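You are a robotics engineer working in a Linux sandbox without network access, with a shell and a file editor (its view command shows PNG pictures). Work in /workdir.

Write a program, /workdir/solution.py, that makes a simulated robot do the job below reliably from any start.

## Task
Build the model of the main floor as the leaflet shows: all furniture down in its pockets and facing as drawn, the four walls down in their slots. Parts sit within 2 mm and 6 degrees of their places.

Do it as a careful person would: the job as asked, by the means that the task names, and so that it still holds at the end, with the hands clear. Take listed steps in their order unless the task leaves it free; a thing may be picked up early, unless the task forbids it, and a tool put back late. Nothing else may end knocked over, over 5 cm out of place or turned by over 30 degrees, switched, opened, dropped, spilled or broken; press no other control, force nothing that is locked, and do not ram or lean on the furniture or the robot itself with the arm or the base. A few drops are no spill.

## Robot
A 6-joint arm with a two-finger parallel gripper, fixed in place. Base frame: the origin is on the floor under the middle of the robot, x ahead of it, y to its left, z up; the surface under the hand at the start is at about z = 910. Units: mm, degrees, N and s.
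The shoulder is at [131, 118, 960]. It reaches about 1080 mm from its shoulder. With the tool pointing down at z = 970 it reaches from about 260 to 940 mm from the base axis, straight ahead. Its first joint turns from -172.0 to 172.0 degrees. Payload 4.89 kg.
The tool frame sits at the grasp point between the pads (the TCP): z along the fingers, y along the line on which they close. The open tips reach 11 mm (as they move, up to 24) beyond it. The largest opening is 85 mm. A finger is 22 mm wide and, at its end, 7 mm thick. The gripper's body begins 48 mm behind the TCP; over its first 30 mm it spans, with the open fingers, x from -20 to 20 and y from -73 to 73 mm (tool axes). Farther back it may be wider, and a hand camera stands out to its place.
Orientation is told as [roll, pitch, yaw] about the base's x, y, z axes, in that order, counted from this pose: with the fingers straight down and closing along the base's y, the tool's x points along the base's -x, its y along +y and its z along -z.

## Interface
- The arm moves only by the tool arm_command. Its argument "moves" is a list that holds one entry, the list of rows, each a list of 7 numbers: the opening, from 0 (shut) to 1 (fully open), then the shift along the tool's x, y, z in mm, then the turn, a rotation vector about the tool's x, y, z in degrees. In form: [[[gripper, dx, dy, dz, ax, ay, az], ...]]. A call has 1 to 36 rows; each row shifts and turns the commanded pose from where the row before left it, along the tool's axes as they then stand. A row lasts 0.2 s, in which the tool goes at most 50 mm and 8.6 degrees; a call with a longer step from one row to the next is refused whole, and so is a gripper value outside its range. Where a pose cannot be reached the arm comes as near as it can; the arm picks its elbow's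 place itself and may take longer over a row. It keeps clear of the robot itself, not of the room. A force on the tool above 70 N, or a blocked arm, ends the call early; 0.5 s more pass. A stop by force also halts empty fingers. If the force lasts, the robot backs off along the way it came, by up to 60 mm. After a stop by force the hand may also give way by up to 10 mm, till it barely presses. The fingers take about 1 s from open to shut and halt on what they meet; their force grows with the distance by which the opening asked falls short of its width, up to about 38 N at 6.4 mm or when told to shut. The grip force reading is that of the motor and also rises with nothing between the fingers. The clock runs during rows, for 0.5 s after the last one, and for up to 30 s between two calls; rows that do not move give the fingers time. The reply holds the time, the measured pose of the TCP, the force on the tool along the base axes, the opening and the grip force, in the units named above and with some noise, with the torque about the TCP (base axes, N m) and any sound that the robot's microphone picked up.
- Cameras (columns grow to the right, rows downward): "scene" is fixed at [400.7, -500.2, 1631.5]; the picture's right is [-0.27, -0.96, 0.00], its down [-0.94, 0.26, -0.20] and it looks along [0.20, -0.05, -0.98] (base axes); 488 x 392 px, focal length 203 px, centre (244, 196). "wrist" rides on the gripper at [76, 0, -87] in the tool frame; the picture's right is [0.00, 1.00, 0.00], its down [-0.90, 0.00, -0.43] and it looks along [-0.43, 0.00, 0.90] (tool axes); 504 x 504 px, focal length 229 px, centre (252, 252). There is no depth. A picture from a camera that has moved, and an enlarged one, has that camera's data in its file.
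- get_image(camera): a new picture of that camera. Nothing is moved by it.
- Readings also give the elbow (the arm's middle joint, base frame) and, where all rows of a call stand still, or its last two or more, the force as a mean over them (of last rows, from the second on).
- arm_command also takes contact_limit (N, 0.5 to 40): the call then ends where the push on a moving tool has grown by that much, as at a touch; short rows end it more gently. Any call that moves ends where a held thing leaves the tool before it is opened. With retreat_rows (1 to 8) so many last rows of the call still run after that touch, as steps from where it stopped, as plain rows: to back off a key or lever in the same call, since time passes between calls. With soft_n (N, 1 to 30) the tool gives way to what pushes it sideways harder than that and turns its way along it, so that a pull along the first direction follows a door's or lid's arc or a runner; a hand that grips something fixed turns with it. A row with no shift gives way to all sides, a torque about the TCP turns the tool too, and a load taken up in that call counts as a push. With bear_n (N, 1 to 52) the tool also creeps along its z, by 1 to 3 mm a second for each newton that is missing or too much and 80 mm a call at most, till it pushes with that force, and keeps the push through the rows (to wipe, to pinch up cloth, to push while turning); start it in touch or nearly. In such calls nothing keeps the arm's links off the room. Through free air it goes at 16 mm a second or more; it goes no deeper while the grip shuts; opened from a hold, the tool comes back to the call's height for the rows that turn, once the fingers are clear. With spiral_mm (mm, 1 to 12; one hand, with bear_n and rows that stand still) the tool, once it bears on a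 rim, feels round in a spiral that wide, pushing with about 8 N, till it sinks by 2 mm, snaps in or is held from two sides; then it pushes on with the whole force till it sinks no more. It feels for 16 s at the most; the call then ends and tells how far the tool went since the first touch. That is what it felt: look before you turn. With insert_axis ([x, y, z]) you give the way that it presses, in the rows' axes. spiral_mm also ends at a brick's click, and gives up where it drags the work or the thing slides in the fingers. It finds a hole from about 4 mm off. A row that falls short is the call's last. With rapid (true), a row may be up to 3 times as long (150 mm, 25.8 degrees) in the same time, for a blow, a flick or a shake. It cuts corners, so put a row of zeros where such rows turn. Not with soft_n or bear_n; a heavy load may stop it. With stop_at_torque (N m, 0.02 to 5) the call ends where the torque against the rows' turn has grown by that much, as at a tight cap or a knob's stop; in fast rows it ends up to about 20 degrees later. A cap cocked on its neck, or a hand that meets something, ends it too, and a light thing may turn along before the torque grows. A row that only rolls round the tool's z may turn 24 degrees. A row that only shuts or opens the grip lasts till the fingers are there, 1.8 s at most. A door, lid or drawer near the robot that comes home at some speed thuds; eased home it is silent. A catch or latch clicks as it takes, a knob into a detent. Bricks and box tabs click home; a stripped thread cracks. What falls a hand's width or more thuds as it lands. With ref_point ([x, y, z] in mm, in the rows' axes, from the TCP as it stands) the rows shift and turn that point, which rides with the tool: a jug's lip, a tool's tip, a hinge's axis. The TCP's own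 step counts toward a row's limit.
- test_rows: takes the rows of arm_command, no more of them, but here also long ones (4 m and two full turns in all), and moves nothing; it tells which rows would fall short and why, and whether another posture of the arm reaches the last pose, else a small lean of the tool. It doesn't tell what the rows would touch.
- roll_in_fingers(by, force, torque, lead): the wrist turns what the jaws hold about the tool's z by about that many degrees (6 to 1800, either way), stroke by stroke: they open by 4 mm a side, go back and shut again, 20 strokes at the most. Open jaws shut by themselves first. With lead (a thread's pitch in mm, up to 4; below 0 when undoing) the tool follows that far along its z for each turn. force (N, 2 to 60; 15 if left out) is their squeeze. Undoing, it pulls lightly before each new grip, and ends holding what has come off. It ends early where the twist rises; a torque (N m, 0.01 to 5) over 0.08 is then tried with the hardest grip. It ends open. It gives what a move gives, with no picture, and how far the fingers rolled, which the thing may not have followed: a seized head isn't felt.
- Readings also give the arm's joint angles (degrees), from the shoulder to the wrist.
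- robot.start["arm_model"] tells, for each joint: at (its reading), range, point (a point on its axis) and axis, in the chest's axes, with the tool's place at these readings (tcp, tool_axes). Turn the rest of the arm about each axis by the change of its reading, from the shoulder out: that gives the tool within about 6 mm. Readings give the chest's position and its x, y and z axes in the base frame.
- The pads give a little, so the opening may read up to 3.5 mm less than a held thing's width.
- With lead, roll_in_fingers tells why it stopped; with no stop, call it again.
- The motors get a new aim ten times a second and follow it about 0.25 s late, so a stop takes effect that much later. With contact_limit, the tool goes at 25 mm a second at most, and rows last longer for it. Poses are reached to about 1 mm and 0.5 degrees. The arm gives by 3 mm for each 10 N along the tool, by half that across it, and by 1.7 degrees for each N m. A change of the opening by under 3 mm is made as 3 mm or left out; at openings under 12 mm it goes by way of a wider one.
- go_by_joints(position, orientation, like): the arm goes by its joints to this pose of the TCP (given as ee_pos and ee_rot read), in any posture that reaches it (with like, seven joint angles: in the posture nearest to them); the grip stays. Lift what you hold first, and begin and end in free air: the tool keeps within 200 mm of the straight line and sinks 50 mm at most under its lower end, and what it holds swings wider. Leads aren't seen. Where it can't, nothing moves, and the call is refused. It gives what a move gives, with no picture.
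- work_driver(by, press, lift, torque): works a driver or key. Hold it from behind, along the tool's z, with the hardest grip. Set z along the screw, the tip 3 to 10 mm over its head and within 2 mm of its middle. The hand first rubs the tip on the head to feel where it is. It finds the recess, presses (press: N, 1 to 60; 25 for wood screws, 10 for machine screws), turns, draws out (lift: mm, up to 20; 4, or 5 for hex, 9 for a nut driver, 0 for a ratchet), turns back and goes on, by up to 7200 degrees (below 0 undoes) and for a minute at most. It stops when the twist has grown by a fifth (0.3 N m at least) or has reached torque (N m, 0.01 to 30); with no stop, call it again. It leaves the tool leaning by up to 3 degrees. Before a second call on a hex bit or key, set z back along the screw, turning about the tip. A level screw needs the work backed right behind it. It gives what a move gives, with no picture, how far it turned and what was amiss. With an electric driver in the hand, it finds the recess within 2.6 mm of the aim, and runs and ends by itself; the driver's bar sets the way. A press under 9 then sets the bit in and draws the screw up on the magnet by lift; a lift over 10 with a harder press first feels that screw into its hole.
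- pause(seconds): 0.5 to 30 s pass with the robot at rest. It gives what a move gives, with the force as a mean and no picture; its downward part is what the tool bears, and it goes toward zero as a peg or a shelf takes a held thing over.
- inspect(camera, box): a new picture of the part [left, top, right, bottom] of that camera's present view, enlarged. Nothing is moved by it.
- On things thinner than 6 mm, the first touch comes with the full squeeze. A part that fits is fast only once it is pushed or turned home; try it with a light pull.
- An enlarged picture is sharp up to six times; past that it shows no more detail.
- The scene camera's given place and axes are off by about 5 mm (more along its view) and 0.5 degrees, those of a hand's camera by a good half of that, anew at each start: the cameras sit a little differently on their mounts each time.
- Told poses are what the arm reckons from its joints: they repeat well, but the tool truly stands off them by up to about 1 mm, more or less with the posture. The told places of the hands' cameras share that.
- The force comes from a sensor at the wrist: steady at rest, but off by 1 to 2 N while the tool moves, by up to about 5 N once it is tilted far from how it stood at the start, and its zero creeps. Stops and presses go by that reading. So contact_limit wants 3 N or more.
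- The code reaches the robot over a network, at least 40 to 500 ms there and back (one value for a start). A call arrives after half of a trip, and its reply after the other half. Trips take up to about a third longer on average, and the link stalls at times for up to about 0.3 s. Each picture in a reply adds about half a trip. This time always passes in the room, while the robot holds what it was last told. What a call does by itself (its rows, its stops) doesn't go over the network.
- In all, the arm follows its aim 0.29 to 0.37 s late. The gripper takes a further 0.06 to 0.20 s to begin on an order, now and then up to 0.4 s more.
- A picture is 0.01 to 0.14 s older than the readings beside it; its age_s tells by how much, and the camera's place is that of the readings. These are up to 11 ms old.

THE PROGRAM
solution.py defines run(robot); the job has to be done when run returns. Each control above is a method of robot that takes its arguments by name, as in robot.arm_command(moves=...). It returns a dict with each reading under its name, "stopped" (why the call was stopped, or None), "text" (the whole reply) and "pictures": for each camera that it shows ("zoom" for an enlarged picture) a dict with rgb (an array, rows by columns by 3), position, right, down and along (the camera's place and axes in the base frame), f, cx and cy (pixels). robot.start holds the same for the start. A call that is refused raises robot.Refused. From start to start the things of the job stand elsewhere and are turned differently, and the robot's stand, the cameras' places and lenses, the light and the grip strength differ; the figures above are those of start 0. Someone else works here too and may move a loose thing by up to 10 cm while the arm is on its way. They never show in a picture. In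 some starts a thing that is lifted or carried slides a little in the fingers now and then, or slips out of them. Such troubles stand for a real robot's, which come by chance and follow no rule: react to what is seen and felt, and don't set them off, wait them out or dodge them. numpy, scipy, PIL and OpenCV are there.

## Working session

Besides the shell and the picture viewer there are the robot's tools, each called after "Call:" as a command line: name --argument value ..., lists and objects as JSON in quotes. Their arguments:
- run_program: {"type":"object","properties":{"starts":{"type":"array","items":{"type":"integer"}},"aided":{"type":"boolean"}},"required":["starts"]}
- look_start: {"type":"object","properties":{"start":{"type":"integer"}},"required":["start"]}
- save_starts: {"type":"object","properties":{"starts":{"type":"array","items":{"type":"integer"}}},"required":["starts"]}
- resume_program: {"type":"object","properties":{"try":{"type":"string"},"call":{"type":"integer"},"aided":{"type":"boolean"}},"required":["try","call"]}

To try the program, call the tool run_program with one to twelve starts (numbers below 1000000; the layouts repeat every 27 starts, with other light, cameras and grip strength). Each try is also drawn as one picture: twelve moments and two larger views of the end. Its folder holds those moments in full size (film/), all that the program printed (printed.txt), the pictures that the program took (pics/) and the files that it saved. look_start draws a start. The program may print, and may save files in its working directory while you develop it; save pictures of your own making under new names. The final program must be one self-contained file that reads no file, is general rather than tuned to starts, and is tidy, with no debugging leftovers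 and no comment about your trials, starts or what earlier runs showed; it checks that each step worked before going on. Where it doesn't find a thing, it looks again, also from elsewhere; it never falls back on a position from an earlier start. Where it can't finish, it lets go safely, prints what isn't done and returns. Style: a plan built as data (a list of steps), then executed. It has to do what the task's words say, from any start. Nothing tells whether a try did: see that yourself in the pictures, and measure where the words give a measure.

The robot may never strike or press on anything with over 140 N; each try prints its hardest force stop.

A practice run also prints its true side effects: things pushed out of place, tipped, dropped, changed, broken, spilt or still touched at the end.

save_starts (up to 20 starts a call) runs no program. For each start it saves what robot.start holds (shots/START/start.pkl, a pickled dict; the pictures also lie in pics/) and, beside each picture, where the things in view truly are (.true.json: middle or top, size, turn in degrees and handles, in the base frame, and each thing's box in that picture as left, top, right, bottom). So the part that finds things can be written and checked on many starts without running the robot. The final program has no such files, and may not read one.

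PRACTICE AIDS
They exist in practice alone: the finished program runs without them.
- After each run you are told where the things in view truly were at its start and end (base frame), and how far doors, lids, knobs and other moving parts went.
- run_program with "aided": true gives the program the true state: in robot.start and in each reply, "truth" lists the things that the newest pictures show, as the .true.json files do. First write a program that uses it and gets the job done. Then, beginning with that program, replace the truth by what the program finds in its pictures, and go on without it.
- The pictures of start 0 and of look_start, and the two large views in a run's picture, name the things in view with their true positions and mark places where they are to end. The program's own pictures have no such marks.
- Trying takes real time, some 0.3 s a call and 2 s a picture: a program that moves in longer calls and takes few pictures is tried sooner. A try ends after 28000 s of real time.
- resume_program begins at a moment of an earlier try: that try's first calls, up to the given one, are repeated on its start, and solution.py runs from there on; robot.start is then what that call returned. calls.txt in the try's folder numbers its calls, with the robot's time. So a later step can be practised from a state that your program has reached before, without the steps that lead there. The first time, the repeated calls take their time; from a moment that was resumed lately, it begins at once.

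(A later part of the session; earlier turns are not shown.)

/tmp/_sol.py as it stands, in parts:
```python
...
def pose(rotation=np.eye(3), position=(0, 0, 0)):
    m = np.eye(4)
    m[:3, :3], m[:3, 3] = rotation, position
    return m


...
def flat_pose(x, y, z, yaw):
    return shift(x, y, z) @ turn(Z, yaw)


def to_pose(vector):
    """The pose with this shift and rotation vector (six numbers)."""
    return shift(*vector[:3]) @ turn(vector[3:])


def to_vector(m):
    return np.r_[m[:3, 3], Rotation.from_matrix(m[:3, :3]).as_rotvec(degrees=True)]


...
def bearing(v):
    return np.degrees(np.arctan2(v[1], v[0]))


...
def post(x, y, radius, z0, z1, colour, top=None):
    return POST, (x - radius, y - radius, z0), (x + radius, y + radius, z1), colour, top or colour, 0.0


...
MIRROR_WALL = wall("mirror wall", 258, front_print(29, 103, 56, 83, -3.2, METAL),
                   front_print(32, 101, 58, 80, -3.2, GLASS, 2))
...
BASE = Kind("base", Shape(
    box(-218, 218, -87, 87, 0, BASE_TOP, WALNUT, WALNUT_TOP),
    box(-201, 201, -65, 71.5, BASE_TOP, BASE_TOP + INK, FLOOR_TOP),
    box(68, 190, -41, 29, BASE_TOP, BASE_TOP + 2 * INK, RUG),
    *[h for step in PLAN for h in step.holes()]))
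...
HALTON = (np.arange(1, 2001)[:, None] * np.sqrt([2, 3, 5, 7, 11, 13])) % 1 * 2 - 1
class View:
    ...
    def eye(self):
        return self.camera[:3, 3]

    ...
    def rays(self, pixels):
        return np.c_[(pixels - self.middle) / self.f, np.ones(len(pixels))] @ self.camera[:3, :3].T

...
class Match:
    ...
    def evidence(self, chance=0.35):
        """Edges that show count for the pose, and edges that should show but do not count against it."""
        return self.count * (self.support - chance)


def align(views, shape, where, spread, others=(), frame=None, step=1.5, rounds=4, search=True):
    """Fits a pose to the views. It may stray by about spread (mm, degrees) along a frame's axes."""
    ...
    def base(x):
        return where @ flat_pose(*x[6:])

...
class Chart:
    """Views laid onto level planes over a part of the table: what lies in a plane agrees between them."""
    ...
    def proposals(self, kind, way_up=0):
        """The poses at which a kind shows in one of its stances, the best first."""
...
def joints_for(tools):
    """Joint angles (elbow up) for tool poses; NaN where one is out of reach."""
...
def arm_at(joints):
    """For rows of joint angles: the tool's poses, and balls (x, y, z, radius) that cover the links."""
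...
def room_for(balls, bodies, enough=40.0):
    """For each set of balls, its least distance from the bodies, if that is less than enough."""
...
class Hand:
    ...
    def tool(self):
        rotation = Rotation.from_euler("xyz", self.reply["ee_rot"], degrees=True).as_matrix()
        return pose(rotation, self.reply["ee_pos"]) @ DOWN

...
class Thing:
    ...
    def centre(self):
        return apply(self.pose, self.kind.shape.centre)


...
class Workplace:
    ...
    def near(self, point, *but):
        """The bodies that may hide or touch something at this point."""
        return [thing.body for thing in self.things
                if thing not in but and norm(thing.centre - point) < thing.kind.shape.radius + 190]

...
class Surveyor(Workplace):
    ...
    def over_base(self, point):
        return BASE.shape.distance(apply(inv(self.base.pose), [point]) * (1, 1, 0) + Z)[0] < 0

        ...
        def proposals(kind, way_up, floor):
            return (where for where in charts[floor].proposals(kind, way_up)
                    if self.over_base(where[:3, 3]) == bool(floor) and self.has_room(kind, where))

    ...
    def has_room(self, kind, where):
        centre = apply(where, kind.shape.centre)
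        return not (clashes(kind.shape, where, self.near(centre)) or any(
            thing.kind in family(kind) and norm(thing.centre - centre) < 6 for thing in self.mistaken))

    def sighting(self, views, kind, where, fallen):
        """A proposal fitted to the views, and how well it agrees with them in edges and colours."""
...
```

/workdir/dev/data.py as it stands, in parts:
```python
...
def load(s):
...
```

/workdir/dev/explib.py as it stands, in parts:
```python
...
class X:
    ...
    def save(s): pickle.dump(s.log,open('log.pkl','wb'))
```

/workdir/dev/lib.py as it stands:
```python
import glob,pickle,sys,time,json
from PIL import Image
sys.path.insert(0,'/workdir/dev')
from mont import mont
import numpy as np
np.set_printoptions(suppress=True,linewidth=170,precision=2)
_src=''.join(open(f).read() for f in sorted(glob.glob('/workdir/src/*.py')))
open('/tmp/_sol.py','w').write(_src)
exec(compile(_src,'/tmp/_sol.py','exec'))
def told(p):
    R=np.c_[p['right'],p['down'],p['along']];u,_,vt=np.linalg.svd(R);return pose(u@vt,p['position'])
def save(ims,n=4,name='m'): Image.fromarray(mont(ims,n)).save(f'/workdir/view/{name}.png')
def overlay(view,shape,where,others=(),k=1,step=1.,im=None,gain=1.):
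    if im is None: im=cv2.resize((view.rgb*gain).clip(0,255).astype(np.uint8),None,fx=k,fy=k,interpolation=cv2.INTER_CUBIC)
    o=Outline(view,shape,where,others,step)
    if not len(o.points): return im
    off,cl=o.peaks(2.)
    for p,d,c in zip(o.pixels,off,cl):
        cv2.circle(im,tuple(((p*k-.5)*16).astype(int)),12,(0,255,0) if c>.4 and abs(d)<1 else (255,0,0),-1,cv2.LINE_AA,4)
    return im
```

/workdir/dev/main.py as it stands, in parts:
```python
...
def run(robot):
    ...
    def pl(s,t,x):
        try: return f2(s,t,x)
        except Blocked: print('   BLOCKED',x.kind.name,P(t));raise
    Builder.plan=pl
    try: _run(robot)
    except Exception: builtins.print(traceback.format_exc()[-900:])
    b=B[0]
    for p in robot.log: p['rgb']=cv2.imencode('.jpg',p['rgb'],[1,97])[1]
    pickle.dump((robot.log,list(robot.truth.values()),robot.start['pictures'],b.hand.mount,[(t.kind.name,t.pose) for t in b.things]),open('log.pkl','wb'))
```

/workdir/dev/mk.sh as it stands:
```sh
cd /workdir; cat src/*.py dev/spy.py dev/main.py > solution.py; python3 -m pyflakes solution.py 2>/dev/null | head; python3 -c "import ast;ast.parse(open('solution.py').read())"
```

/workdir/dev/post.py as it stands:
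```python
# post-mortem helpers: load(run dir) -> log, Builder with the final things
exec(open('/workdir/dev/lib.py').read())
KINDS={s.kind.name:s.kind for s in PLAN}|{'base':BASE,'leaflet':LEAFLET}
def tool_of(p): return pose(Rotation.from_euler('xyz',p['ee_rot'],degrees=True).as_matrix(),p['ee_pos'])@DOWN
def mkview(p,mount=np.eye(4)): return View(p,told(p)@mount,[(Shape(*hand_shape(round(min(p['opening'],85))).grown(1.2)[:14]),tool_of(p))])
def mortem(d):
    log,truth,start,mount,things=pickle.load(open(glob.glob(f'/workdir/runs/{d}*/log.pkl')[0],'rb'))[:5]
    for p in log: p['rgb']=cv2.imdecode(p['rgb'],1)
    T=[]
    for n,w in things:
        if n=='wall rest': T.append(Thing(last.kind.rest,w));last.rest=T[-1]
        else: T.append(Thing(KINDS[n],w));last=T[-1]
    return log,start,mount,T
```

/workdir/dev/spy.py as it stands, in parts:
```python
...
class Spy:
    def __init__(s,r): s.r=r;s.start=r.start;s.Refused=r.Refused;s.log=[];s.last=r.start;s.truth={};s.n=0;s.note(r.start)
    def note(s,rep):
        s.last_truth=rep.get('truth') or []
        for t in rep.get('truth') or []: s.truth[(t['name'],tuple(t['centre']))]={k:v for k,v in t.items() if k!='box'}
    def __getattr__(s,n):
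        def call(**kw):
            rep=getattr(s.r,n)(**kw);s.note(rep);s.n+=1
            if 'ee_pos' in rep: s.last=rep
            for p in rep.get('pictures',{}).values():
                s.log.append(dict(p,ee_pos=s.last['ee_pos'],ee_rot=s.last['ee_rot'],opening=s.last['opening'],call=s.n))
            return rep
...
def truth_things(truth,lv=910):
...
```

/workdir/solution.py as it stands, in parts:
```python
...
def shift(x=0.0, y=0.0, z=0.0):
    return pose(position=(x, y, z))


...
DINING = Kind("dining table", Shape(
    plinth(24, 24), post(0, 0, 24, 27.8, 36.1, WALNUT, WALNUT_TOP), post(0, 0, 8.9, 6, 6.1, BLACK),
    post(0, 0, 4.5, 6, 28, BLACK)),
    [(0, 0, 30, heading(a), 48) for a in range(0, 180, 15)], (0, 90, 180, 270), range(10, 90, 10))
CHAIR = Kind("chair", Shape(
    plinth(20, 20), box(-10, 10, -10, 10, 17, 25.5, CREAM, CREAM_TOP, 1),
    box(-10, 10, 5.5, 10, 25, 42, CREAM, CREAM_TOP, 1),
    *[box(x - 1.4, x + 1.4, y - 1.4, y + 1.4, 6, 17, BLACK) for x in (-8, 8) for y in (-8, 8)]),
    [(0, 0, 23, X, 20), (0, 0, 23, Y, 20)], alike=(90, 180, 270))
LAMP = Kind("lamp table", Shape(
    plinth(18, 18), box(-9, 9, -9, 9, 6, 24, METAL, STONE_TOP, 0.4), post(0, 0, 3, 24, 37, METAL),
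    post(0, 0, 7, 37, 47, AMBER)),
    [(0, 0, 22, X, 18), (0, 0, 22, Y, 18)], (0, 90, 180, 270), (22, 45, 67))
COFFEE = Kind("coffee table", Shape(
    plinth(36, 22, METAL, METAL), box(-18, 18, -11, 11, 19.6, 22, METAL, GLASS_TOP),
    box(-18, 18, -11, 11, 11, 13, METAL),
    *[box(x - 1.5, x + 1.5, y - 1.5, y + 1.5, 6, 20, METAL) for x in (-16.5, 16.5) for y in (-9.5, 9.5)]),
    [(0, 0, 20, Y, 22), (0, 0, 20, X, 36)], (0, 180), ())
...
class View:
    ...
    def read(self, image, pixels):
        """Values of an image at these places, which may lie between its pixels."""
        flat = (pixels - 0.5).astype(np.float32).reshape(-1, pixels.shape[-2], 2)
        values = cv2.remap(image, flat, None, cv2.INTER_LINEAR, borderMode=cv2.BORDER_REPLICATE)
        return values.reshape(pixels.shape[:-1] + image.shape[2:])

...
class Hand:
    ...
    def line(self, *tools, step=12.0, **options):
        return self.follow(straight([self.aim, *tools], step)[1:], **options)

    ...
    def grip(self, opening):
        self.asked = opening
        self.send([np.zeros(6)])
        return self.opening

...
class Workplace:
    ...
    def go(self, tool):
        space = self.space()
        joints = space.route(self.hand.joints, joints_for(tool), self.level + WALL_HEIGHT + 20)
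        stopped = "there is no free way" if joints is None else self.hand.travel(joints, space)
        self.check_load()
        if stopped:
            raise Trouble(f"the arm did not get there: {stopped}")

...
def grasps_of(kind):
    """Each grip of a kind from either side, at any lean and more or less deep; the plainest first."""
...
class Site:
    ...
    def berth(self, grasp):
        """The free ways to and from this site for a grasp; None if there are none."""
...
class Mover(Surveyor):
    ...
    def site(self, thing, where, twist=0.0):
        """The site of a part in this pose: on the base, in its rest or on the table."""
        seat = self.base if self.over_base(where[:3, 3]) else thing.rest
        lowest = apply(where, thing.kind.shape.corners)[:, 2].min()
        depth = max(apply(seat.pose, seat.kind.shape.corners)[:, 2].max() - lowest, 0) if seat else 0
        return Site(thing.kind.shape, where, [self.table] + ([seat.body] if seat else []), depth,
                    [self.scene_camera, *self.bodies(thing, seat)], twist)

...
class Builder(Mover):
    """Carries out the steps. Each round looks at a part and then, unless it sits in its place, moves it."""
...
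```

View /workdir/runs/020_start15/film.png

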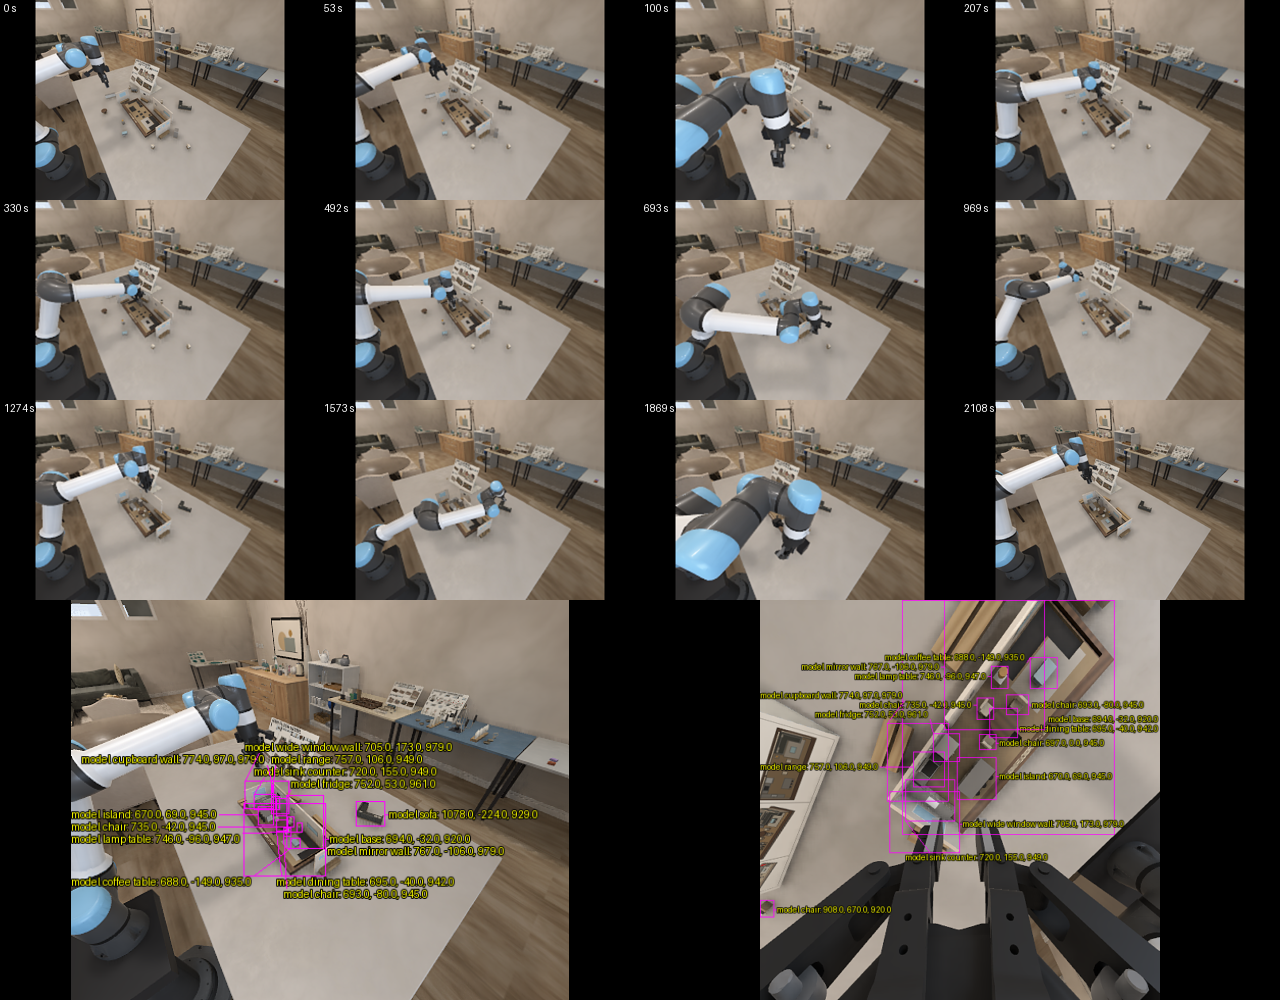

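```bash
cd /workdir && python3 - <<'E'
s=open('dev/spy.py').read()
s=s.replace("s.n=0;s.note(r.start)","s.n=0;s.calls=[];s.note(r.start)")
s=s.replace("            if 'ee_pos' in rep: s.last=rep\n","            if 'ee_pos' in rep: s.last=rep\n            s.calls.append((n,kw,{k:v for k,v in rep.items() if k not in('pictures','truth')}))\n")
open('dev/spy.py','w').write(s)
s=open('dev/main.py').read()
s=s.replace("for t in b.things]),open","for t in b.things],robot.calls),open")
open('dev/main.py','w').write(s)
E
cat > dev/p_drop.py <<'E'
def run(robot):
    robot=Spy(robot);b=Builder(robot);h=b.hand
    b.things=truth_things(robot.start['truth']);b.base=b.things[0];b.edge=(b.ahead,200.)
    def where(name,near):
        robot.get_image(camera='scene')
        c=[t for t in robot.last_truth if t['name']=='model '+name]
        return c
    k=0
    for t in [t for t in b.things if t.kind in (CHAIR,LAMP,COFFEE,DINING)]:
        try:
            s=b.site(t,t.pose);be=next(filter(None,(s.berth(g) for g in grasps_of(t.kind)[:6])),None)
            if not be: continue
            H=(150,150,60,150,40,150,60)[k%7];k+=1
            before=[tuple(x['centre']) for x in where(t.kind.name,0)]
            h.asked=be.opening;b.go(be.clear);h.line(be.tool,step=5,contact_limit=6);h.grip(0)
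            r=h.line(shift(z=H)@be.tool,step=12);op=h.opening
            h.grip(be.opening);robot.pause(seconds=1.5)
            aft=[x for x in where(t.kind.name,0) if tuple(x['centre']) not in before]
            print(t.kind.name,H,'op %.0f'%op,(r or '')[:45],[(np.array(x['centre'])-t.centre).round() for x in aft])
            for x in aft: t.pose=shift(*(np.array(x['centre'])-t.centre)*(1,1,0))@t.pose
        except Trouble as e: print(e)
    print(robot.last_truth[1])
E
cat src/*.py dev/spy.py dev/p_drop.py > solution.py
```

```text
(no output)
```

Call:
run_program --starts '[0,4,11]' --aided true

```text
start 0: the program ran to its end; ended at 105 s after 48 calls; force stops 0; side effects: none; picture: runs/021_start0/film.png
truly, at the start (base frame, mm): model base middle [561.0, -380.0, 920.0], turned -136.0 degrees; model sink counter middle [633.0, -54.0, 935.0], turned 160.0 degrees; model range middle [999.0, -170.0, 935.0], turned -150.0 degrees; model fridge middle [198.0, -650.0, 947.0], turned 139.0 degrees; model island middle [949.0, -19.0, 931.0], turned 34.0 degrees; model dining table middle [967.0, -256.0, 928.0], turned -156.0 degrees; model chair middle [198.0, -794.0, 931.0], turned 90.0 degrees; model chair middle [281.0, -495.0, 931.0], turned -95.0 degrees; model chair middle [674.0, -133.0, 931.0], turned -83.0 degrees; model chair middle [838.0, -146.0, 931.0], turned 153.0 degrees; model sofa middle [428.0, -840.0, 929.0], turned 179.0 degrees; model coffee table middle [232.0, -419.0, 921.0], turned 17.0 degrees; model lamp table middle [431.0, -648.0, 933.0], turned 126.0 degrees; model mirror wall middle [631.0, -630.0, 977.0], turned -157.0 degrees; model cupboard wall middle [825.0, -382.0, 977.0], turned -130.0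 degrees; model wide window wall middle [794.0, -224.0, 977.0], turned -26.0 degrees
truly, at the end (base frame, mm): model base middle [561.0, -380.0, 920.0], turned -136.0 degrees; model sink counter middle [633.0, -53.0, 935.0], turned 160.0 degrees; model range middle [999.0, -170.0, 935.0], turned -150.0 degrees; model fridge middle [198.0, -650.0, 947.0], turned 139.0 degrees; model island middle [949.0, -19.0, 931.0], turned 34.0 degrees; model dining table middle [967.0, -256.0, 928.0], turned -156.0 degrees; model chair middle [370.0, -1076.0, 920.0], turned -117.0 degrees; model chair middle [278.0, -561.0, 920.0], turned 128.0 degrees; model chair middle [689.0, -110.0, 920.0], turned -16.0 degrees; model chair middle [878.0, -76.0, 920.0], turned 151.0 degrees; model sofa middle [428.0, -840.0, 929.0], turned 179.0 degrees; model coffee table middle [239.0, -433.0, 921.0], turned 16.0 degrees; model lamp table middle [418.0, -622.0, 919.0], turned -70.0 degrees; model mirror wall middle [631.0, -630.0, 977.0], turned -157.0 degrees; model cupboard wall middle [825.0, -382.0, 977.0], turned -130.0 degrees; model wide window wall middle [794.0, -224.0, 977.0], turned -26.0 degrees
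chair 150 op 20  [array([ 172., -282.,  -11.])]
chair 150 op 20  [array([ -3., -66., -11.])]
chair 60 op 20  [array([ 15.,  23., -11.])]
chair 150 op 20  [array([ 40.,  70., -11.])]
coffee table 40 op 22  [array([  7., -14.,   0.])]
lamp table 150 op 18  []
{'name': 'model sink counter', 'centre': [633.0, -53.0, 935.0], 'size': [102.0, 24.0, 51.0], 'yaw': 160.0, 'tilt': 0, 'foot_top_z': [910.0, 961.0]}

start 4: the program ran to its end; ended at 157 s after 59 calls; force stops 0; side effects: none; picture: runs/021_start4/film.png
truly, at the start (base frame, mm): model base middle [659.0, -272.0, 920.0], turned -135.0 degrees; model sink counter middle [935.0, 197.0, 935.0], turned -70.0 degrees; model range middle [663.0, 33.0, 935.0], turned 180.0 degrees; model fridge middle [240.0, -480.0, 947.0], turned 66.0 degrees; model island middle [946.0, -177.0, 931.0], turned 140.0 degrees; model dining table middle [565.0, -184.0, 928.0], turned 138.0 degrees; model chair middle [644.0, -640.0, 931.0], turned -154.0 degrees; model chair middle [381.0, -473.0, 931.0], turned -167.0 degrees; model chair middle [867.0, 169.0, 931.0], turned 142.0 degrees; model chair middle [924.0, 38.0, 931.0], turned 72.0 degrees; model sofa middle [409.0, -644.0, 929.0], turned -90.0 degrees; model coffee table middle [357.0, -396.0, 921.0], turned 125.0 degrees; model lamp table middle [190.0, -418.0, 933.0], turned 69.0 degrees; model mirror wall middle [756.0, -463.0, 977.0], turned -161.0 degrees; model cupboard wall middle [860.0, -265.0, 977.0], turned -134.0 degrees; model wide window wall middle [818.0, -44.0, 977.0], turned -53.0 degrees
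truly, at the end (base frame, mm): model base middle [659.0, -272.0, 920.0], turned -135.0 degrees; model sink counter middle [935.0, 197.0, 935.0], turned -71.0 degrees; model range middle [663.0, 33.0, 935.0], turned 180.0 degrees; model fridge middle [240.0, -480.0, 947.0], turned 66.0 degrees; model island middle [946.0, -177.0, 931.0], turned 140.0 degrees; model dining table middle [496.0, -123.0, 928.0], turned 138.0 degrees; model chair middle [399.0, -621.0, 931.0], turned -119.0 degrees; model chair middle [914.0, 288.0, 920.0], turned -97.0 degrees; model chair middle [995.0, 15.0, 920.0], turned 72.0 degrees; model sofa middle [409.0, -644.0, 929.0], turned -90.0 degrees; model coffee table middle [402.0, -356.0, 921.0], turned 29.0 degrees; model lamp table middle [189.0, -418.0, 933.0], turned 74.0 degrees; model mirror wall middle [756.0, -463.0, 977.0], turned -161.0 degrees; model cupboard wall middle [860.0, -265.0, 977.0], turned -134.0 degrees; model wide window wall middle [818.0, -44.0, 977.0], turned -53.0 degrees; model three window wall middle [498.0, -493.0, 977.0], turned -53.0 degrees
truly, parts that move: far island unit drawer slides from 0 (shut) to 475 (open) mm: 0 at the start, 0 to 0 on the way, 0 at the end
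dining table 150 op 48  [array([-69.,  61.,  -0.])]
chair 150 op 20 the arm fell short [array([-24., -44.,   0.])]
chair 60 op 20  [array([  18., -148.,    0.])]
chair 150 op 20  [array([ 47., 119., -11.])]
chair 40 op 20  []
coffee table 150 op 22  [array([45., 40.,  0.])]
lamp table 60 op 18  [array([-1.,  0., -0.])]
{'name': 'model sink counter', 'centre': [935.0, 197.0, 935.0], 'size': [102.0, 24.0, 51.0], 'yaw': -71.0, 'tilt': 0, 'foot_top_z': [910.0, 961.0]}

start 11: the program ran to its end; ended at 120 s after 50 calls; force stops 0; side effects: none; picture: runs/021_start11/film.png
truly, at the start (base frame, mm): model base middle [348.0, -529.0, 920.0], turned -134.0 degrees; model sink counter middle [379.0, -304.0, 935.0], turned 62.0 degrees; model range middle [474.0, -92.0, 935.0], turned 74.0 degrees; model fridge middle [72.0, -574.0, 947.0], turned 20.0 degrees; model island middle [711.0, -142.0, 931.0], turned 16.0 degrees; model dining table middle [485.0, -232.0, 928.0], turned 24.0 degrees; model chair middle [19.0, -811.0, 931.0], turned -110.0 degrees; model chair middle [262.0, -833.0, 931.0], turned -167.0 degrees; model chair middle [767.0, -381.0, 931.0], turned -130.0 degrees; model chair middle [554.0, -110.0, 931.0], turned 39.0 degrees; model sofa middle [168.0, -1003.0, 929.0], turned 6.0 degrees; model coffee table middle [-25.0, -687.0, 921.0], turned 102.0 degrees; model lamp table middle [498.0, -816.0, 933.0], turned -153.0 degrees; model mirror wall middle [382.0, -722.0, 977.0], turned -142.0 degrees; model cupboard wall middle [542.0, -560.0, 977.0], turned -131.0 degrees; model wide window wall middle [604.0, -330.0, 977.0], turned -33.0 degrees
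truly, at the end (base frame, mm): model base middle [348.0, -529.0, 920.0], turned -134.0 degrees; model range middle [474.0, -92.0, 935.0], turned 74.0 degrees; model fridge middle [72.0, -574.0, 947.0], turned 20.0 degrees; model island middle [711.0, -142.0, 931.0], turned 16.0 degrees; model dining table middle [495.0, -309.0, 928.0], turned 18.0 degrees; model chair middle [-2.0, -804.0, 920.0], turned -109.0 degrees; model chair middle [262.0, -833.0, 931.0], turned -167.0 degrees; model chair middle [747.0, -364.0, 920.0], turned -130.0 degrees; model chair middle [387.0, 7.0, 920.0], turned 162.0 degrees; model sofa middle [168.0, -1003.0, 929.0], turned 6.0 degrees; model coffee table middle [-3.0, -676.0, 921.0], turned 100.0 degrees; model lamp table middle [558.0, -721.0, 919.0], turned 10.0 degrees; model mirror wall middle [382.0, -722.0, 977.0], turned -142.0 degrees; model cupboard wall middle [542.0, -560.0, 977.0], turned -131.0 degrees; model wide window wall middle [604.0, -330.0, 977.0], turned -33.0 degrees; model three window wall middle [172.0, -726.0, 977.0], turned -48.0 degrees
dining table 150 op 0  [array([ 10., -77.,  -0.])]
chair 150 op 20  [array([-21.,   7., -11.])]
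chair 60 op 20  [array([-20.,  17., -11.])]
chair 150 op 20  [array([-167.,  117.,  -11.])]
coffee table 40 op 22  [array([22., 11.,  0.])]
lamp table 150 op 18 the arm fell short [array([ 60.,  95., -14.])]
{'name': 'model sink counter', 'centre': [379.0, -304.0, 935.0], 'size': [102.0, 24.0, 51.0], 'yaw': 62.0, 'tilt': 0, 'foot_top_z': [910.0, 961.0]}
```

```bash
cd /workdir && export OMP_NUM_THREADS=1 && cat > dev/c1.py <<'E'
exec(open('/workdir/dev/post.py').read())
log,start,mount,T=mortem('020_start0')
ims=[]
v=mkview(log[99],mount)
m=align([v],CHAIR.shape,flat_pose(198,-794,910.7,90),(1,1,.3,.1,.1,1),step=.8);print(m.support,m.count,to_vector(m.pose))
ims.append(overlay(v,CHAIR.shape,m.pose,step=.7,gain=1.3))
g=[g for g in grasps_of(CHAIR)[:4] if g.tool[1,0]>.9][0];print(g.tool)
for i in (100,104):
  v=mkview(log[i],mount);t=tool_of(log[i]);W=t@inv(g.tool);pin=t@g.pinch
  m=align([v],CHAIR.shape,W,(1,.2,1,.2,1,.3),[],pin,CHAIR.shape.radius/35);print(m.support,m.count,to_vector(inv(pin)@m.pose@inv(W)@pin))
  ims.append(overlay(v,CHAIR.shape,m.pose,step=.7,gain=1.3))
  ms=[align([v],CHAIR.shape,pin@to_pose(s)@inv(pin)@W,(3,.2,3,.2,3,.5),[],pin,CHAIR.shape.radius/35,rounds=3) for s in HALTON[:24]*(9,0,9,0,9,0)]
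  m=max(ms,key=lambda m:m.evidence());print(m.support,m.count,to_vector(inv(pin)@m.pose@inv(W)@pin))
  if i==100: ims.append(overlay(v,CHAIR.shape,m.pose,step=.7,gain=1.3))
save([cv2.resize(im[40:380,80:420],None,fx=2,fy=2,interpolation=cv2.INTER_CUBIC) for im in ims],2)
E
python3 dev/c1.py
```

```text
0.6744009052818778 248.89999999999998 [ 198.38 -794.34  910.84    0.04   -0.07   90.46]
[[ 0.    1.    0.    0.  ]
 [ 1.    0.    0.    0.  ]
 [ 0.    0.   -1.   37.34]
 [ 0.    0.    0.    1.  ]]
0.49847975112648035 172.85 [ 0.08  0.2  -0.98 -0.02 -0.55 -0.  ]
0.5789863512860877 158.28 [ -1.72   0.15   2.13  -0.01 -10.31  -0.03]
0.8329484742506337 165.55 [ 0.66 -0.14 -1.2   0.03 -0.37 -0.09]
0.840110224735836 174.05 [ 0.75 -0.2  -1.32 -0.02 -0.41 -0.15]
```

View /workdir/view/m.png

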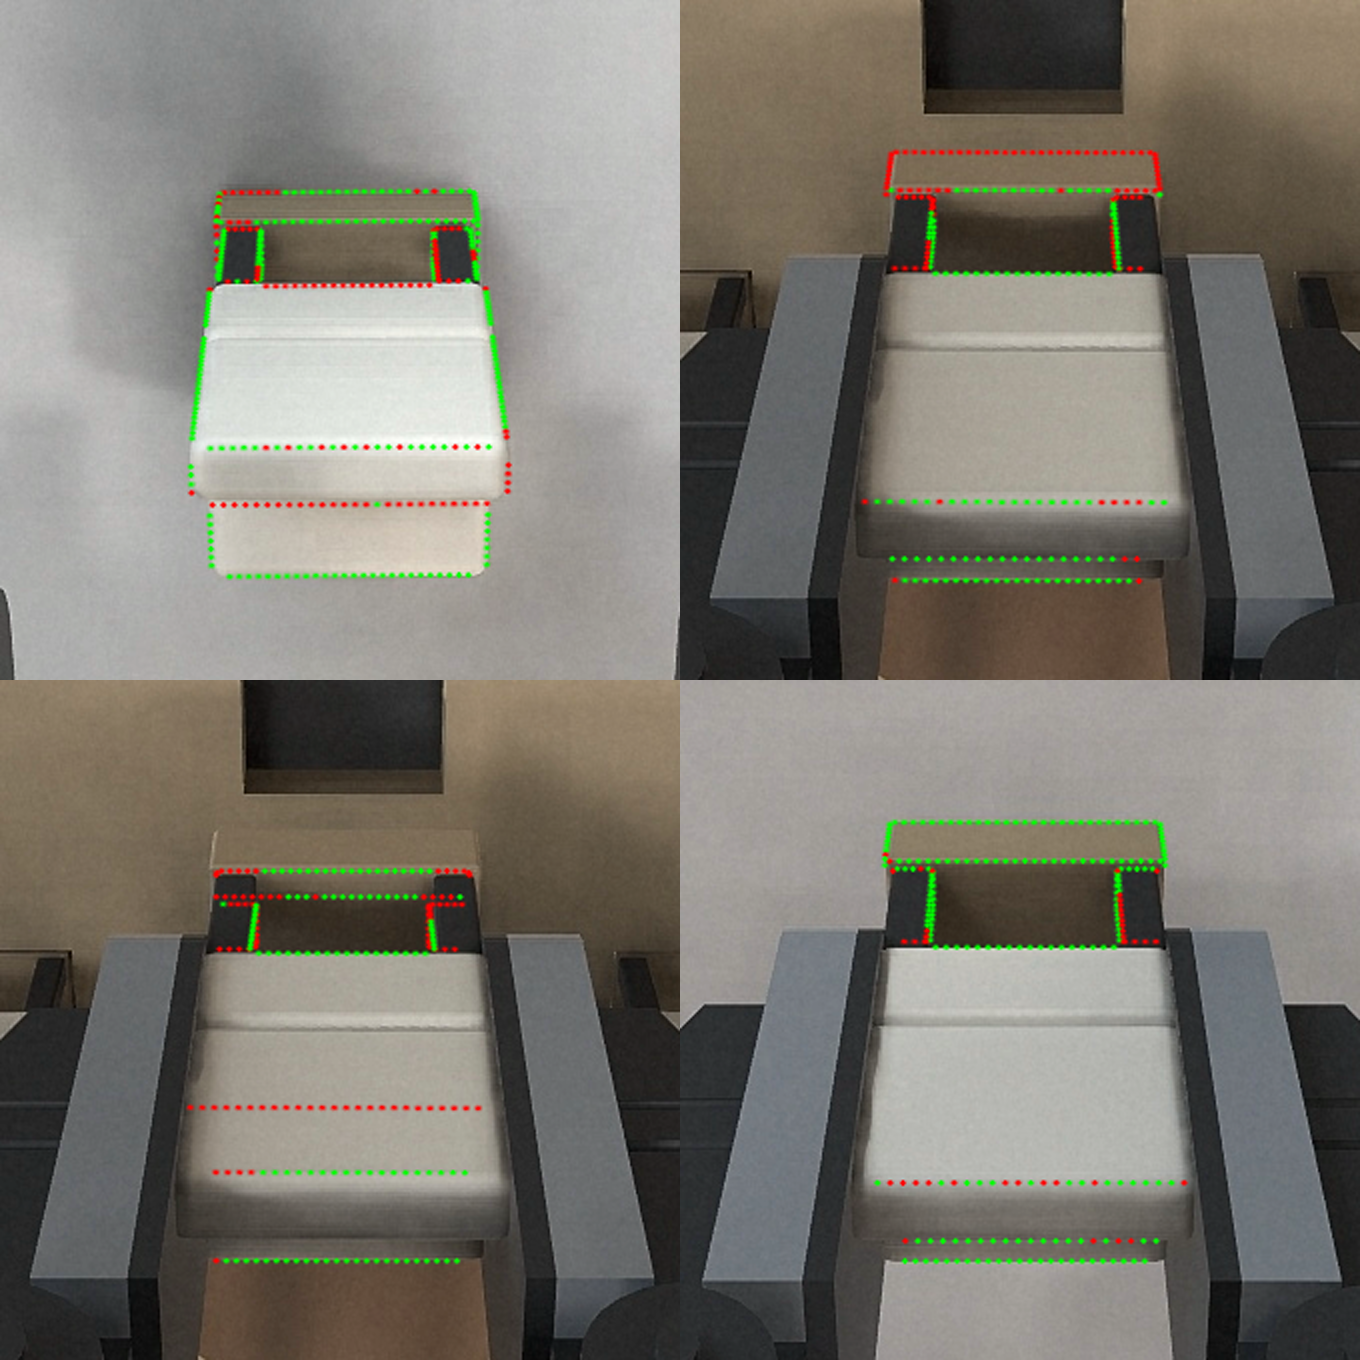

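```bash
cd /workdir && export OMP_NUM_THREADS=1 && cat > dev/c2.py <<'E'
exec(open('/workdir/dev/post.py').read())
ims=[]
for d,idx in (('020_start0',(228,229,230)),('020_start4',(171,172,173,174)),('020_start15',(143,198,241,242,287))):
    log,start,mount,T=mortem(d)
    for i in idx:
        im=cv2.resize(log[i]['rgb'],(380,380),interpolation=cv2.INTER_AREA);cv2.putText(im,f"{d[4:]} p{i} c{log[i]['call']}",(4,14),0,.5,(255,255,0),1);ims.append(im)
save(ims,4)
for t in T: print(t.kind.name,t.centre.round(),round(bearing(t.pose[:,0])))
t=tool_of(log[198]);print(t,joints_for(t))
j=joints_for(t)
balls=arm_at(j)[1]
for th in T: 
    r=room_for(balls,[th.body],200.)[0]
    if r<60: print(th.kind.name,r)
E
python3 dev/c2.py
```

```text
base [694. -31. 922.] -92
leaflet [ 993.  381. 1048.] -85
mirror wall [ 766. -105.  981.] -92
wall rest [ 839. -152.  922.] -91
wide window wall [706. 174. 981.] -2
wall rest [666. 246. 922.] 2
cupboard wall [774.  97. 981.] -92
wall rest [844. 116. 922.] -78
dining table [695. -39. 944.] -2
fridge [751.  53. 963.] -92
lamp table [746. -96. 949.] 88
coffee table [ 688. -149.  937.] 88
island [669.  70. 947.] -92
chair [696.   1. 947.] -2
chair [693. -79. 947.] 178
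chair [735. -41. 947.] -92
range [757. 106. 951.] -92
sink counter [720. 156. 951.] -2
chair [908. 670. 922.] -10
sofa [1078. -223.  931.] 113
three window wall [ 734. -303.  978.] 179
wall rest [ 734. -297.  922.] 179
[[  -0.7    -0.39    0.6  1058.5 ]
 [  -0.3     0.92    0.25 -184.3 ]
 [  -0.65    0.     -0.76  980.6 ]
 [   0.      0.      0.      1.  ]] [-24.71  70.12  18.32 118.27  61.37 -39.77]
mirror wall 46.73675679497106
three window wall 31.501850943700447
```

View /workdir/view/m.png

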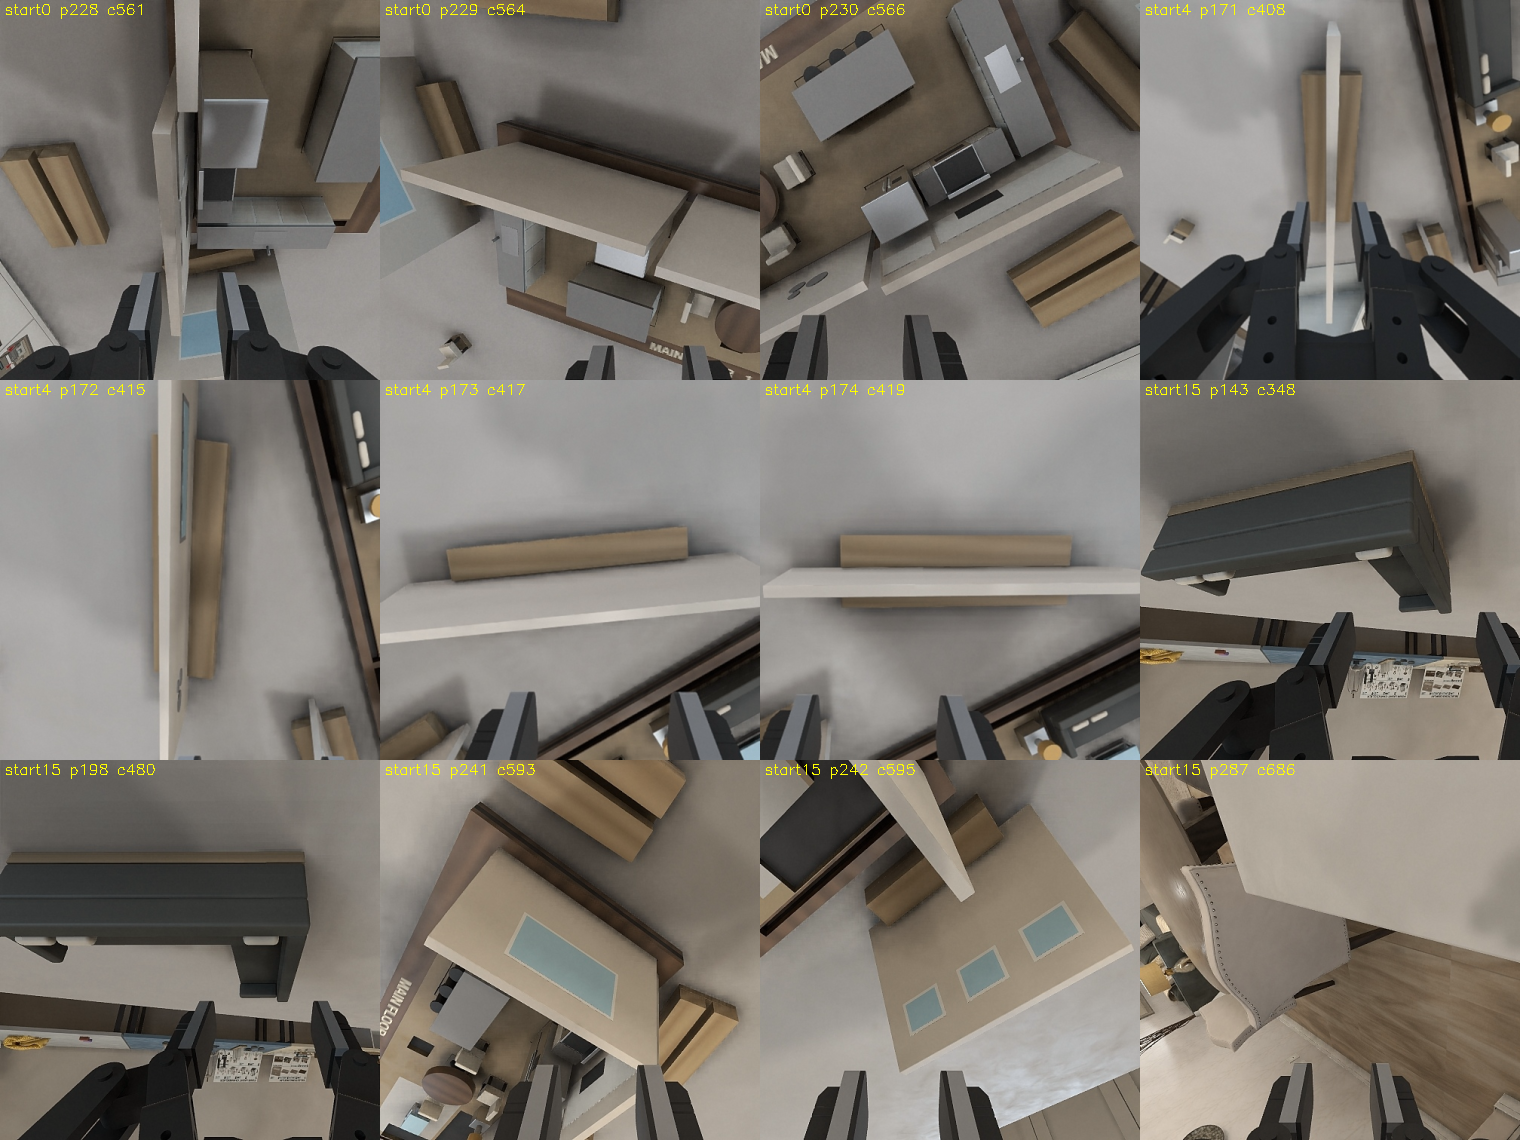

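```bash
cd /workdir && export OMP_NUM_THREADS=1 && cat dev/layouts.py && cat > dev/c3.py <<'E'
exec(open('/workdir/dev/post.py').read())
class Fake:
    def __init__(s,start): s.start=dict(pictures=start,ee_pos=[500,0,1200],ee_rot=[0,0,0],opening=85)
def builder(start,T):
    b=Builder(Fake(start));b.things=T;b.base=T[0];b.level=T[0].pose[2,3];return b
if __name__=='__main__':
  log,start,mount,T=mortem('020_start4')
  for t in T:
    if 'wall' in t.kind.name: print(t.kind.name,t.centre.round(),round(bearing(t.pose[:,0])))
  W=flat_pose(754,-457,916.8,-161)
  T=[t for t in T if not (t.kind.rest)]
  b=builder(start,T)
  for idx in ((172,173,174),(175,176,177)):
    views=[mkview(log[i],mount) for i in idx]
    ch=Chart(views,shift(754,-457,b.level),(160,160),2.5)
    for w in ch.proposals(MIRROR_WALL)[:4]:
        sc,th=b.sighting(views,MIRROR_WALL,w,True)
        print(to_vector(w).round(),b.has_room(MIRROR_WALL,w),'%.2f'%sc,to_vector(inv(W)@th.pose),b.has_room(MIRROR_WALL,th.pose))
E
python3 dev/c3.py
```

```text
exec(open('/workdir/dev/lib.py').read())
KINDS={s.kind.name:s.kind for s in PLAN}
def truth_things(truth,lv=910):
    T=[];seen=set()
    for t in truth:
        key=(t['name'],tuple(t['centre']))
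        if key in seen: continue
        seen.add(key)
        if 'yaw' not in t: continue
        k=KINDS.get(t['name'][6:]);W=flat_pose(*t['centre'][:2],lv,t['yaw'])
        if t['name']=='model base': T.insert(0,Thing(BASE,W))
        if k:
            if k.rest: T+=[Thing(k.rest,W),Thing(k,W@k.stance)]
            else: T.append(Thing(k,W))
        if 'leaf' in t['name']: T.append(Thing(LEAFLET,W@shift(y=-97)@LEAFLET.stance))
    return T
def layout(s):
    tr=[]
    for c in ('scene','wrist'): tr+=json.load(open(f'/workdir/shots/{s}/pics/000_{c}.true.json'))['things']
    return truth_things(tr)Traceback (most recent call last):
  File "/workdir/dev/c3.py", line 9, in <module>
    if 'wall' in t.kind.name: print(t.kind.name,t.centre.round(),round(bearing(t.pose[:,0])))
                 ^^^^^^^^^^^
AttributeError: 'NoneType' object has no attribute 'name'
```

```bash
cd /workdir && export OMP_NUM_THREADS=1 && python3 - <<'E'
s=open('dev/post.py').read()
s=s.replace("T.append(Thing(last.kind.rest,w));last.rest=T[-1]","T.append(Thing(last.kind.rest or MIRROR_WALL.rest,w));last.rest=T[-1] if last.kind.rest else None;last=T[-1]")
s+='''
class Fake:
    def __init__(s,start): s.start=dict(pictures=start,ee_pos=[500,0,1200],ee_rot=[0,0,0],opening=85)
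def builder(start,T):
    b=Builder(Fake(start));b.things=T;b.base=T[0];b.level=T[0].pose[2,3];return b
def calls_of(d): return pickle.load(open(glob.glob(f'/workdir/runs/{d}*/log.pkl')[0],'rb'))[5]
'''
open('dev/post.py','w').write(s)
E
python3 dev/c3.py
```

```text
wall rest [ 756. -463.  920.] -161
cupboard wall [ 802. -232.  980.] -135
wall rest [ 861. -265.  921.] -135
wide window wall [ 804. -129.  980.] 135
wall rest [818. -44. 921.] 127
three window wall [ 513. -421.  980.] 135
wall rest [ 498. -493.  921.] 127
[ 756. -450.  917.    0.    0.   19.] False 0.66 [ -5.22  -0.22  -1.09   0.05  -4.56 179.94] False
[ 704. -467.  917.    0.    0.   19.] False 0.57 [49.99 -7.09 -1.19 -0.31 -0.03 -0.01] False
[ 809. -430.  917.    0.    0.   23.] False 0.60 [-61.39  -6.28  -1.11   0.19  -0.1  179.99] False
[ 699. -357.  917.    0.    0.   41.] False 0.33 [  20.38 -116.47   -0.5    -0.23   -4.26 -154.01] False
[ 754. -450.  917.    0.    0.   19.] False 0.81 [  0.05  -6.31  -0.42  -0.04  -0.07 179.94] False
[ 756. -462.  917.    0.    0.   19.] True 0.79 [  0.11  13.84   1.23  -0.07 -14.97 179.32] False
[ 829. -424.  917.    0.    0.   19.] False 0.53 [-79.93  -5.8   -0.93  -0.4   -0.38 179.95] False
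[ 684. -354.  917.   -0.   -0. -126.] False 0.22 [  33.73 -128.82   -3.51   -2.13  -13.95 -152.97] False
```

```bash
cd /workdir && export OMP_NUM_THREADS=1 && cat > dev/c4.py <<'E'
exec(open('/workdir/dev/post.py').read())
log,start,mount,T=mortem('020_start11')
b=builder(start,T);print(to_vector(b.base.pose),to_vector(mount))
B=b.base.pose.copy()
rng=np.random.default_rng(0)
ims=[]
for idx,at in (((255,256,257),b.base.centre),((230,231,232),b.base.centre),((233,),None),((246,),None),((229,),None)):
    views=[mkview(log[i],mount) for i in idx]
    if at is None:
        v=views[0];r=v.rays(v.size[None]/2)[0];at=v.eye+r*(980-v.eye[2])/r[2]
    others=b.near(at,b.base)
    out=[]
    for k in range(5):
        d=rng.normal(size=3)*(3,3,.5)*(k>0);W=B@flat_pose(d[0],d[1],0,d[2])
        ch=W@inv(B);oth=[(s,ch@w) if b.over_base(w[:3,3]) else (s,w) for s,w in others]
        for sp in ((1.5,1.5,1,.1,.1,.4),(4,4,1,.1,.1,1)):
            m=align(views,BASE.shape,W,sp,oth,shift(*at),step=2)
            e=to_vector(inv(B)@m.pose)
            out.append('%s %.2f/%d'%(e[[0,1,2,5]].round(1),m.support,m.count))
        print(idx,d.round(1),out[-2:])
    ims.append(overlay(views[0],BASE.shape,B,others,step=2))
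save(ims[1:],2)
E
python3 dev/c4.py
```

```text
[ 345.52 -522.48  911.61    0.06   -0.41 -133.3 ] [ 0.67  1.6  -2.82  0.02 -0.31  0.08]
(255, 256, 257) [ 0. -0.  0.] ['[ 0.  0.  0. -0.] 0.78/2188', '[ 0.  0.  0. -0.] 0.78/2188']
(255, 256, 257) [ 0.3 -1.6  0.2] ['[ 0. -0.  0. -0.] 0.79/2074', '[ 0.  0.  0. -0.] 0.79/2071']
(255, 256, 257) [ 3.9  2.8 -0.4] ['[ 5.2 -0.  -0.   0. ] 0.73/2127', '[ 0.  -0.  -0.1  0. ] 0.78/2327']
(255, 256, 257) [-3.8 -1.9  0. ] ['[-5.9 -0.  -0.  -0. ] 0.67/2207', '[ 0.1 -0.  -0.1 -0. ] 0.73/2141']
(255, 256, 257) [-7.  -0.7 -0.6] ['[-5.9  0.   0.1 -0. ] 0.71/2024', '[ 0.1 -0.  -0.1 -0. ] 0.69/2266']
(230, 231, 232) [-0. -0. -0.] ['[0.1 0.  0.5 0. ] 0.79/2216', '[0.1 0.  0.5 0. ] 0.78/2259']
(230, 231, 232) [ 1.2  3.1 -0.1] ['[0.2 0.  0.4 0. ] 0.79/2257', '[0.1 0.  0.3 0. ] 0.79/2256']
(230, 231, 232) [ 4.1 -2.   0.2] ['[5.4 0.1 0.7 0. ] 0.69/2104', '[0.  0.1 0.5 0. ] 0.73/2255']
(230, 231, 232) [ 2.7  0.3 -0.4] ['[0.1 0.  0.5 0. ] 0.77/2241', '[0.1 0.  0.5 0. ] 0.77/2241']
(230, 231, 232) [-2.8 -1.4  0.1] ['[0.1 0.  0.5 0. ] 0.74/2151', '[0.2 0.  0.5 0. ] 0.74/2153']
(233,) [-0. -0. -0.] ['[ 0.5 -0.   0.4  0. ] 0.69/451', '[ 0.2 -0.4  0.1 -0. ] 0.70/453']
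(233,) [1.6 0.6 0.2] ['[ 0.1 -0.7 -0.2 -0. ] 0.70/371', '[ 0.  -0.8 -0.2 -0. ] 0.70/372']
(233,) [-2.  -0.4  0.4] ['[ 0.3 -0.2  0.2  0.1] 0.68/459', '[ 0.3 -0.3  0.1  0. ] 0.68/459']
(233,) [ 4.5 -3.8  0.8] ['[ 3.1 -4.8 -3.7  0. ] 0.54/408', '[-0.  -0.7 -0.2 -0. ] 0.57/434']
(233,) [4.  2.3 0.1] ['[ 0.1 -0.8 -0.2 -0.1] 0.68/380', '[-0.  -0.8 -0.2 -0. ] 0.68/380']
(246,) [-0.  0.  0.] ['[ 0.6 -0.1  0.3 -0. ] 0.66/810', '[ 0.6 -0.1  0.3 -0. ] 0.66/809']
(246,) [5.4 3.9 0.2] ['[4.  0.1 0.8 0. ] 0.57/834', '[ 0.4 -0.1  0.4 -0. ] 0.65/862']
(246,) [-3.6 -0.   0.3] ['[-2.9  0.2  1.1  0.1] 0.62/845', '[-2.9  0.2  1.   0.1] 0.62/844']
(246,) [-3.9  1.2  0.2] ['[-2.9  0.2  1.1  0.1] 0.65/834', '[-2.9  0.2  1.   0.1] 0.65/832']
(246,) [ 2.1 -3.6 -0.3] ['[ 0.4 -0.1  0.3 -0. ] 0.58/959', '[ 0.4 -0.1  0.4 -0. ] 0.58/957']
(229,) [-0. -0.  0.] ['[-0.9  0.  -1.1  0. ] 0.78/755', '[-0.8  0.  -1.1  0. ] 0.77/755']
(229,) [-1.5  1.  -0.1] ['[-0.5  0.1 -0.9  0. ] 0.78/854', '[-0.5  0.1 -0.9  0. ] 0.77/854']
(229,) [4.8 4.  0.3] ['[ 2.9  0.1 -0.8  0. ] 0.64/883', '[-0.9  0.  -1.1  0. ] 0.70/893']
(229,) [-6.6  0.2  0.3] ['[-8.6  0.1 -0.2  0. ] 0.63/727', '[-0.7  0.1 -1.   0. ] 0.74/805']
(229,) [ 3.  -1.9  0.9] ['[-0.7  0.1 -1.   0. ] 0.76/774', '[-0.8  0.  -1.1  0. ] 0.76/774']
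```

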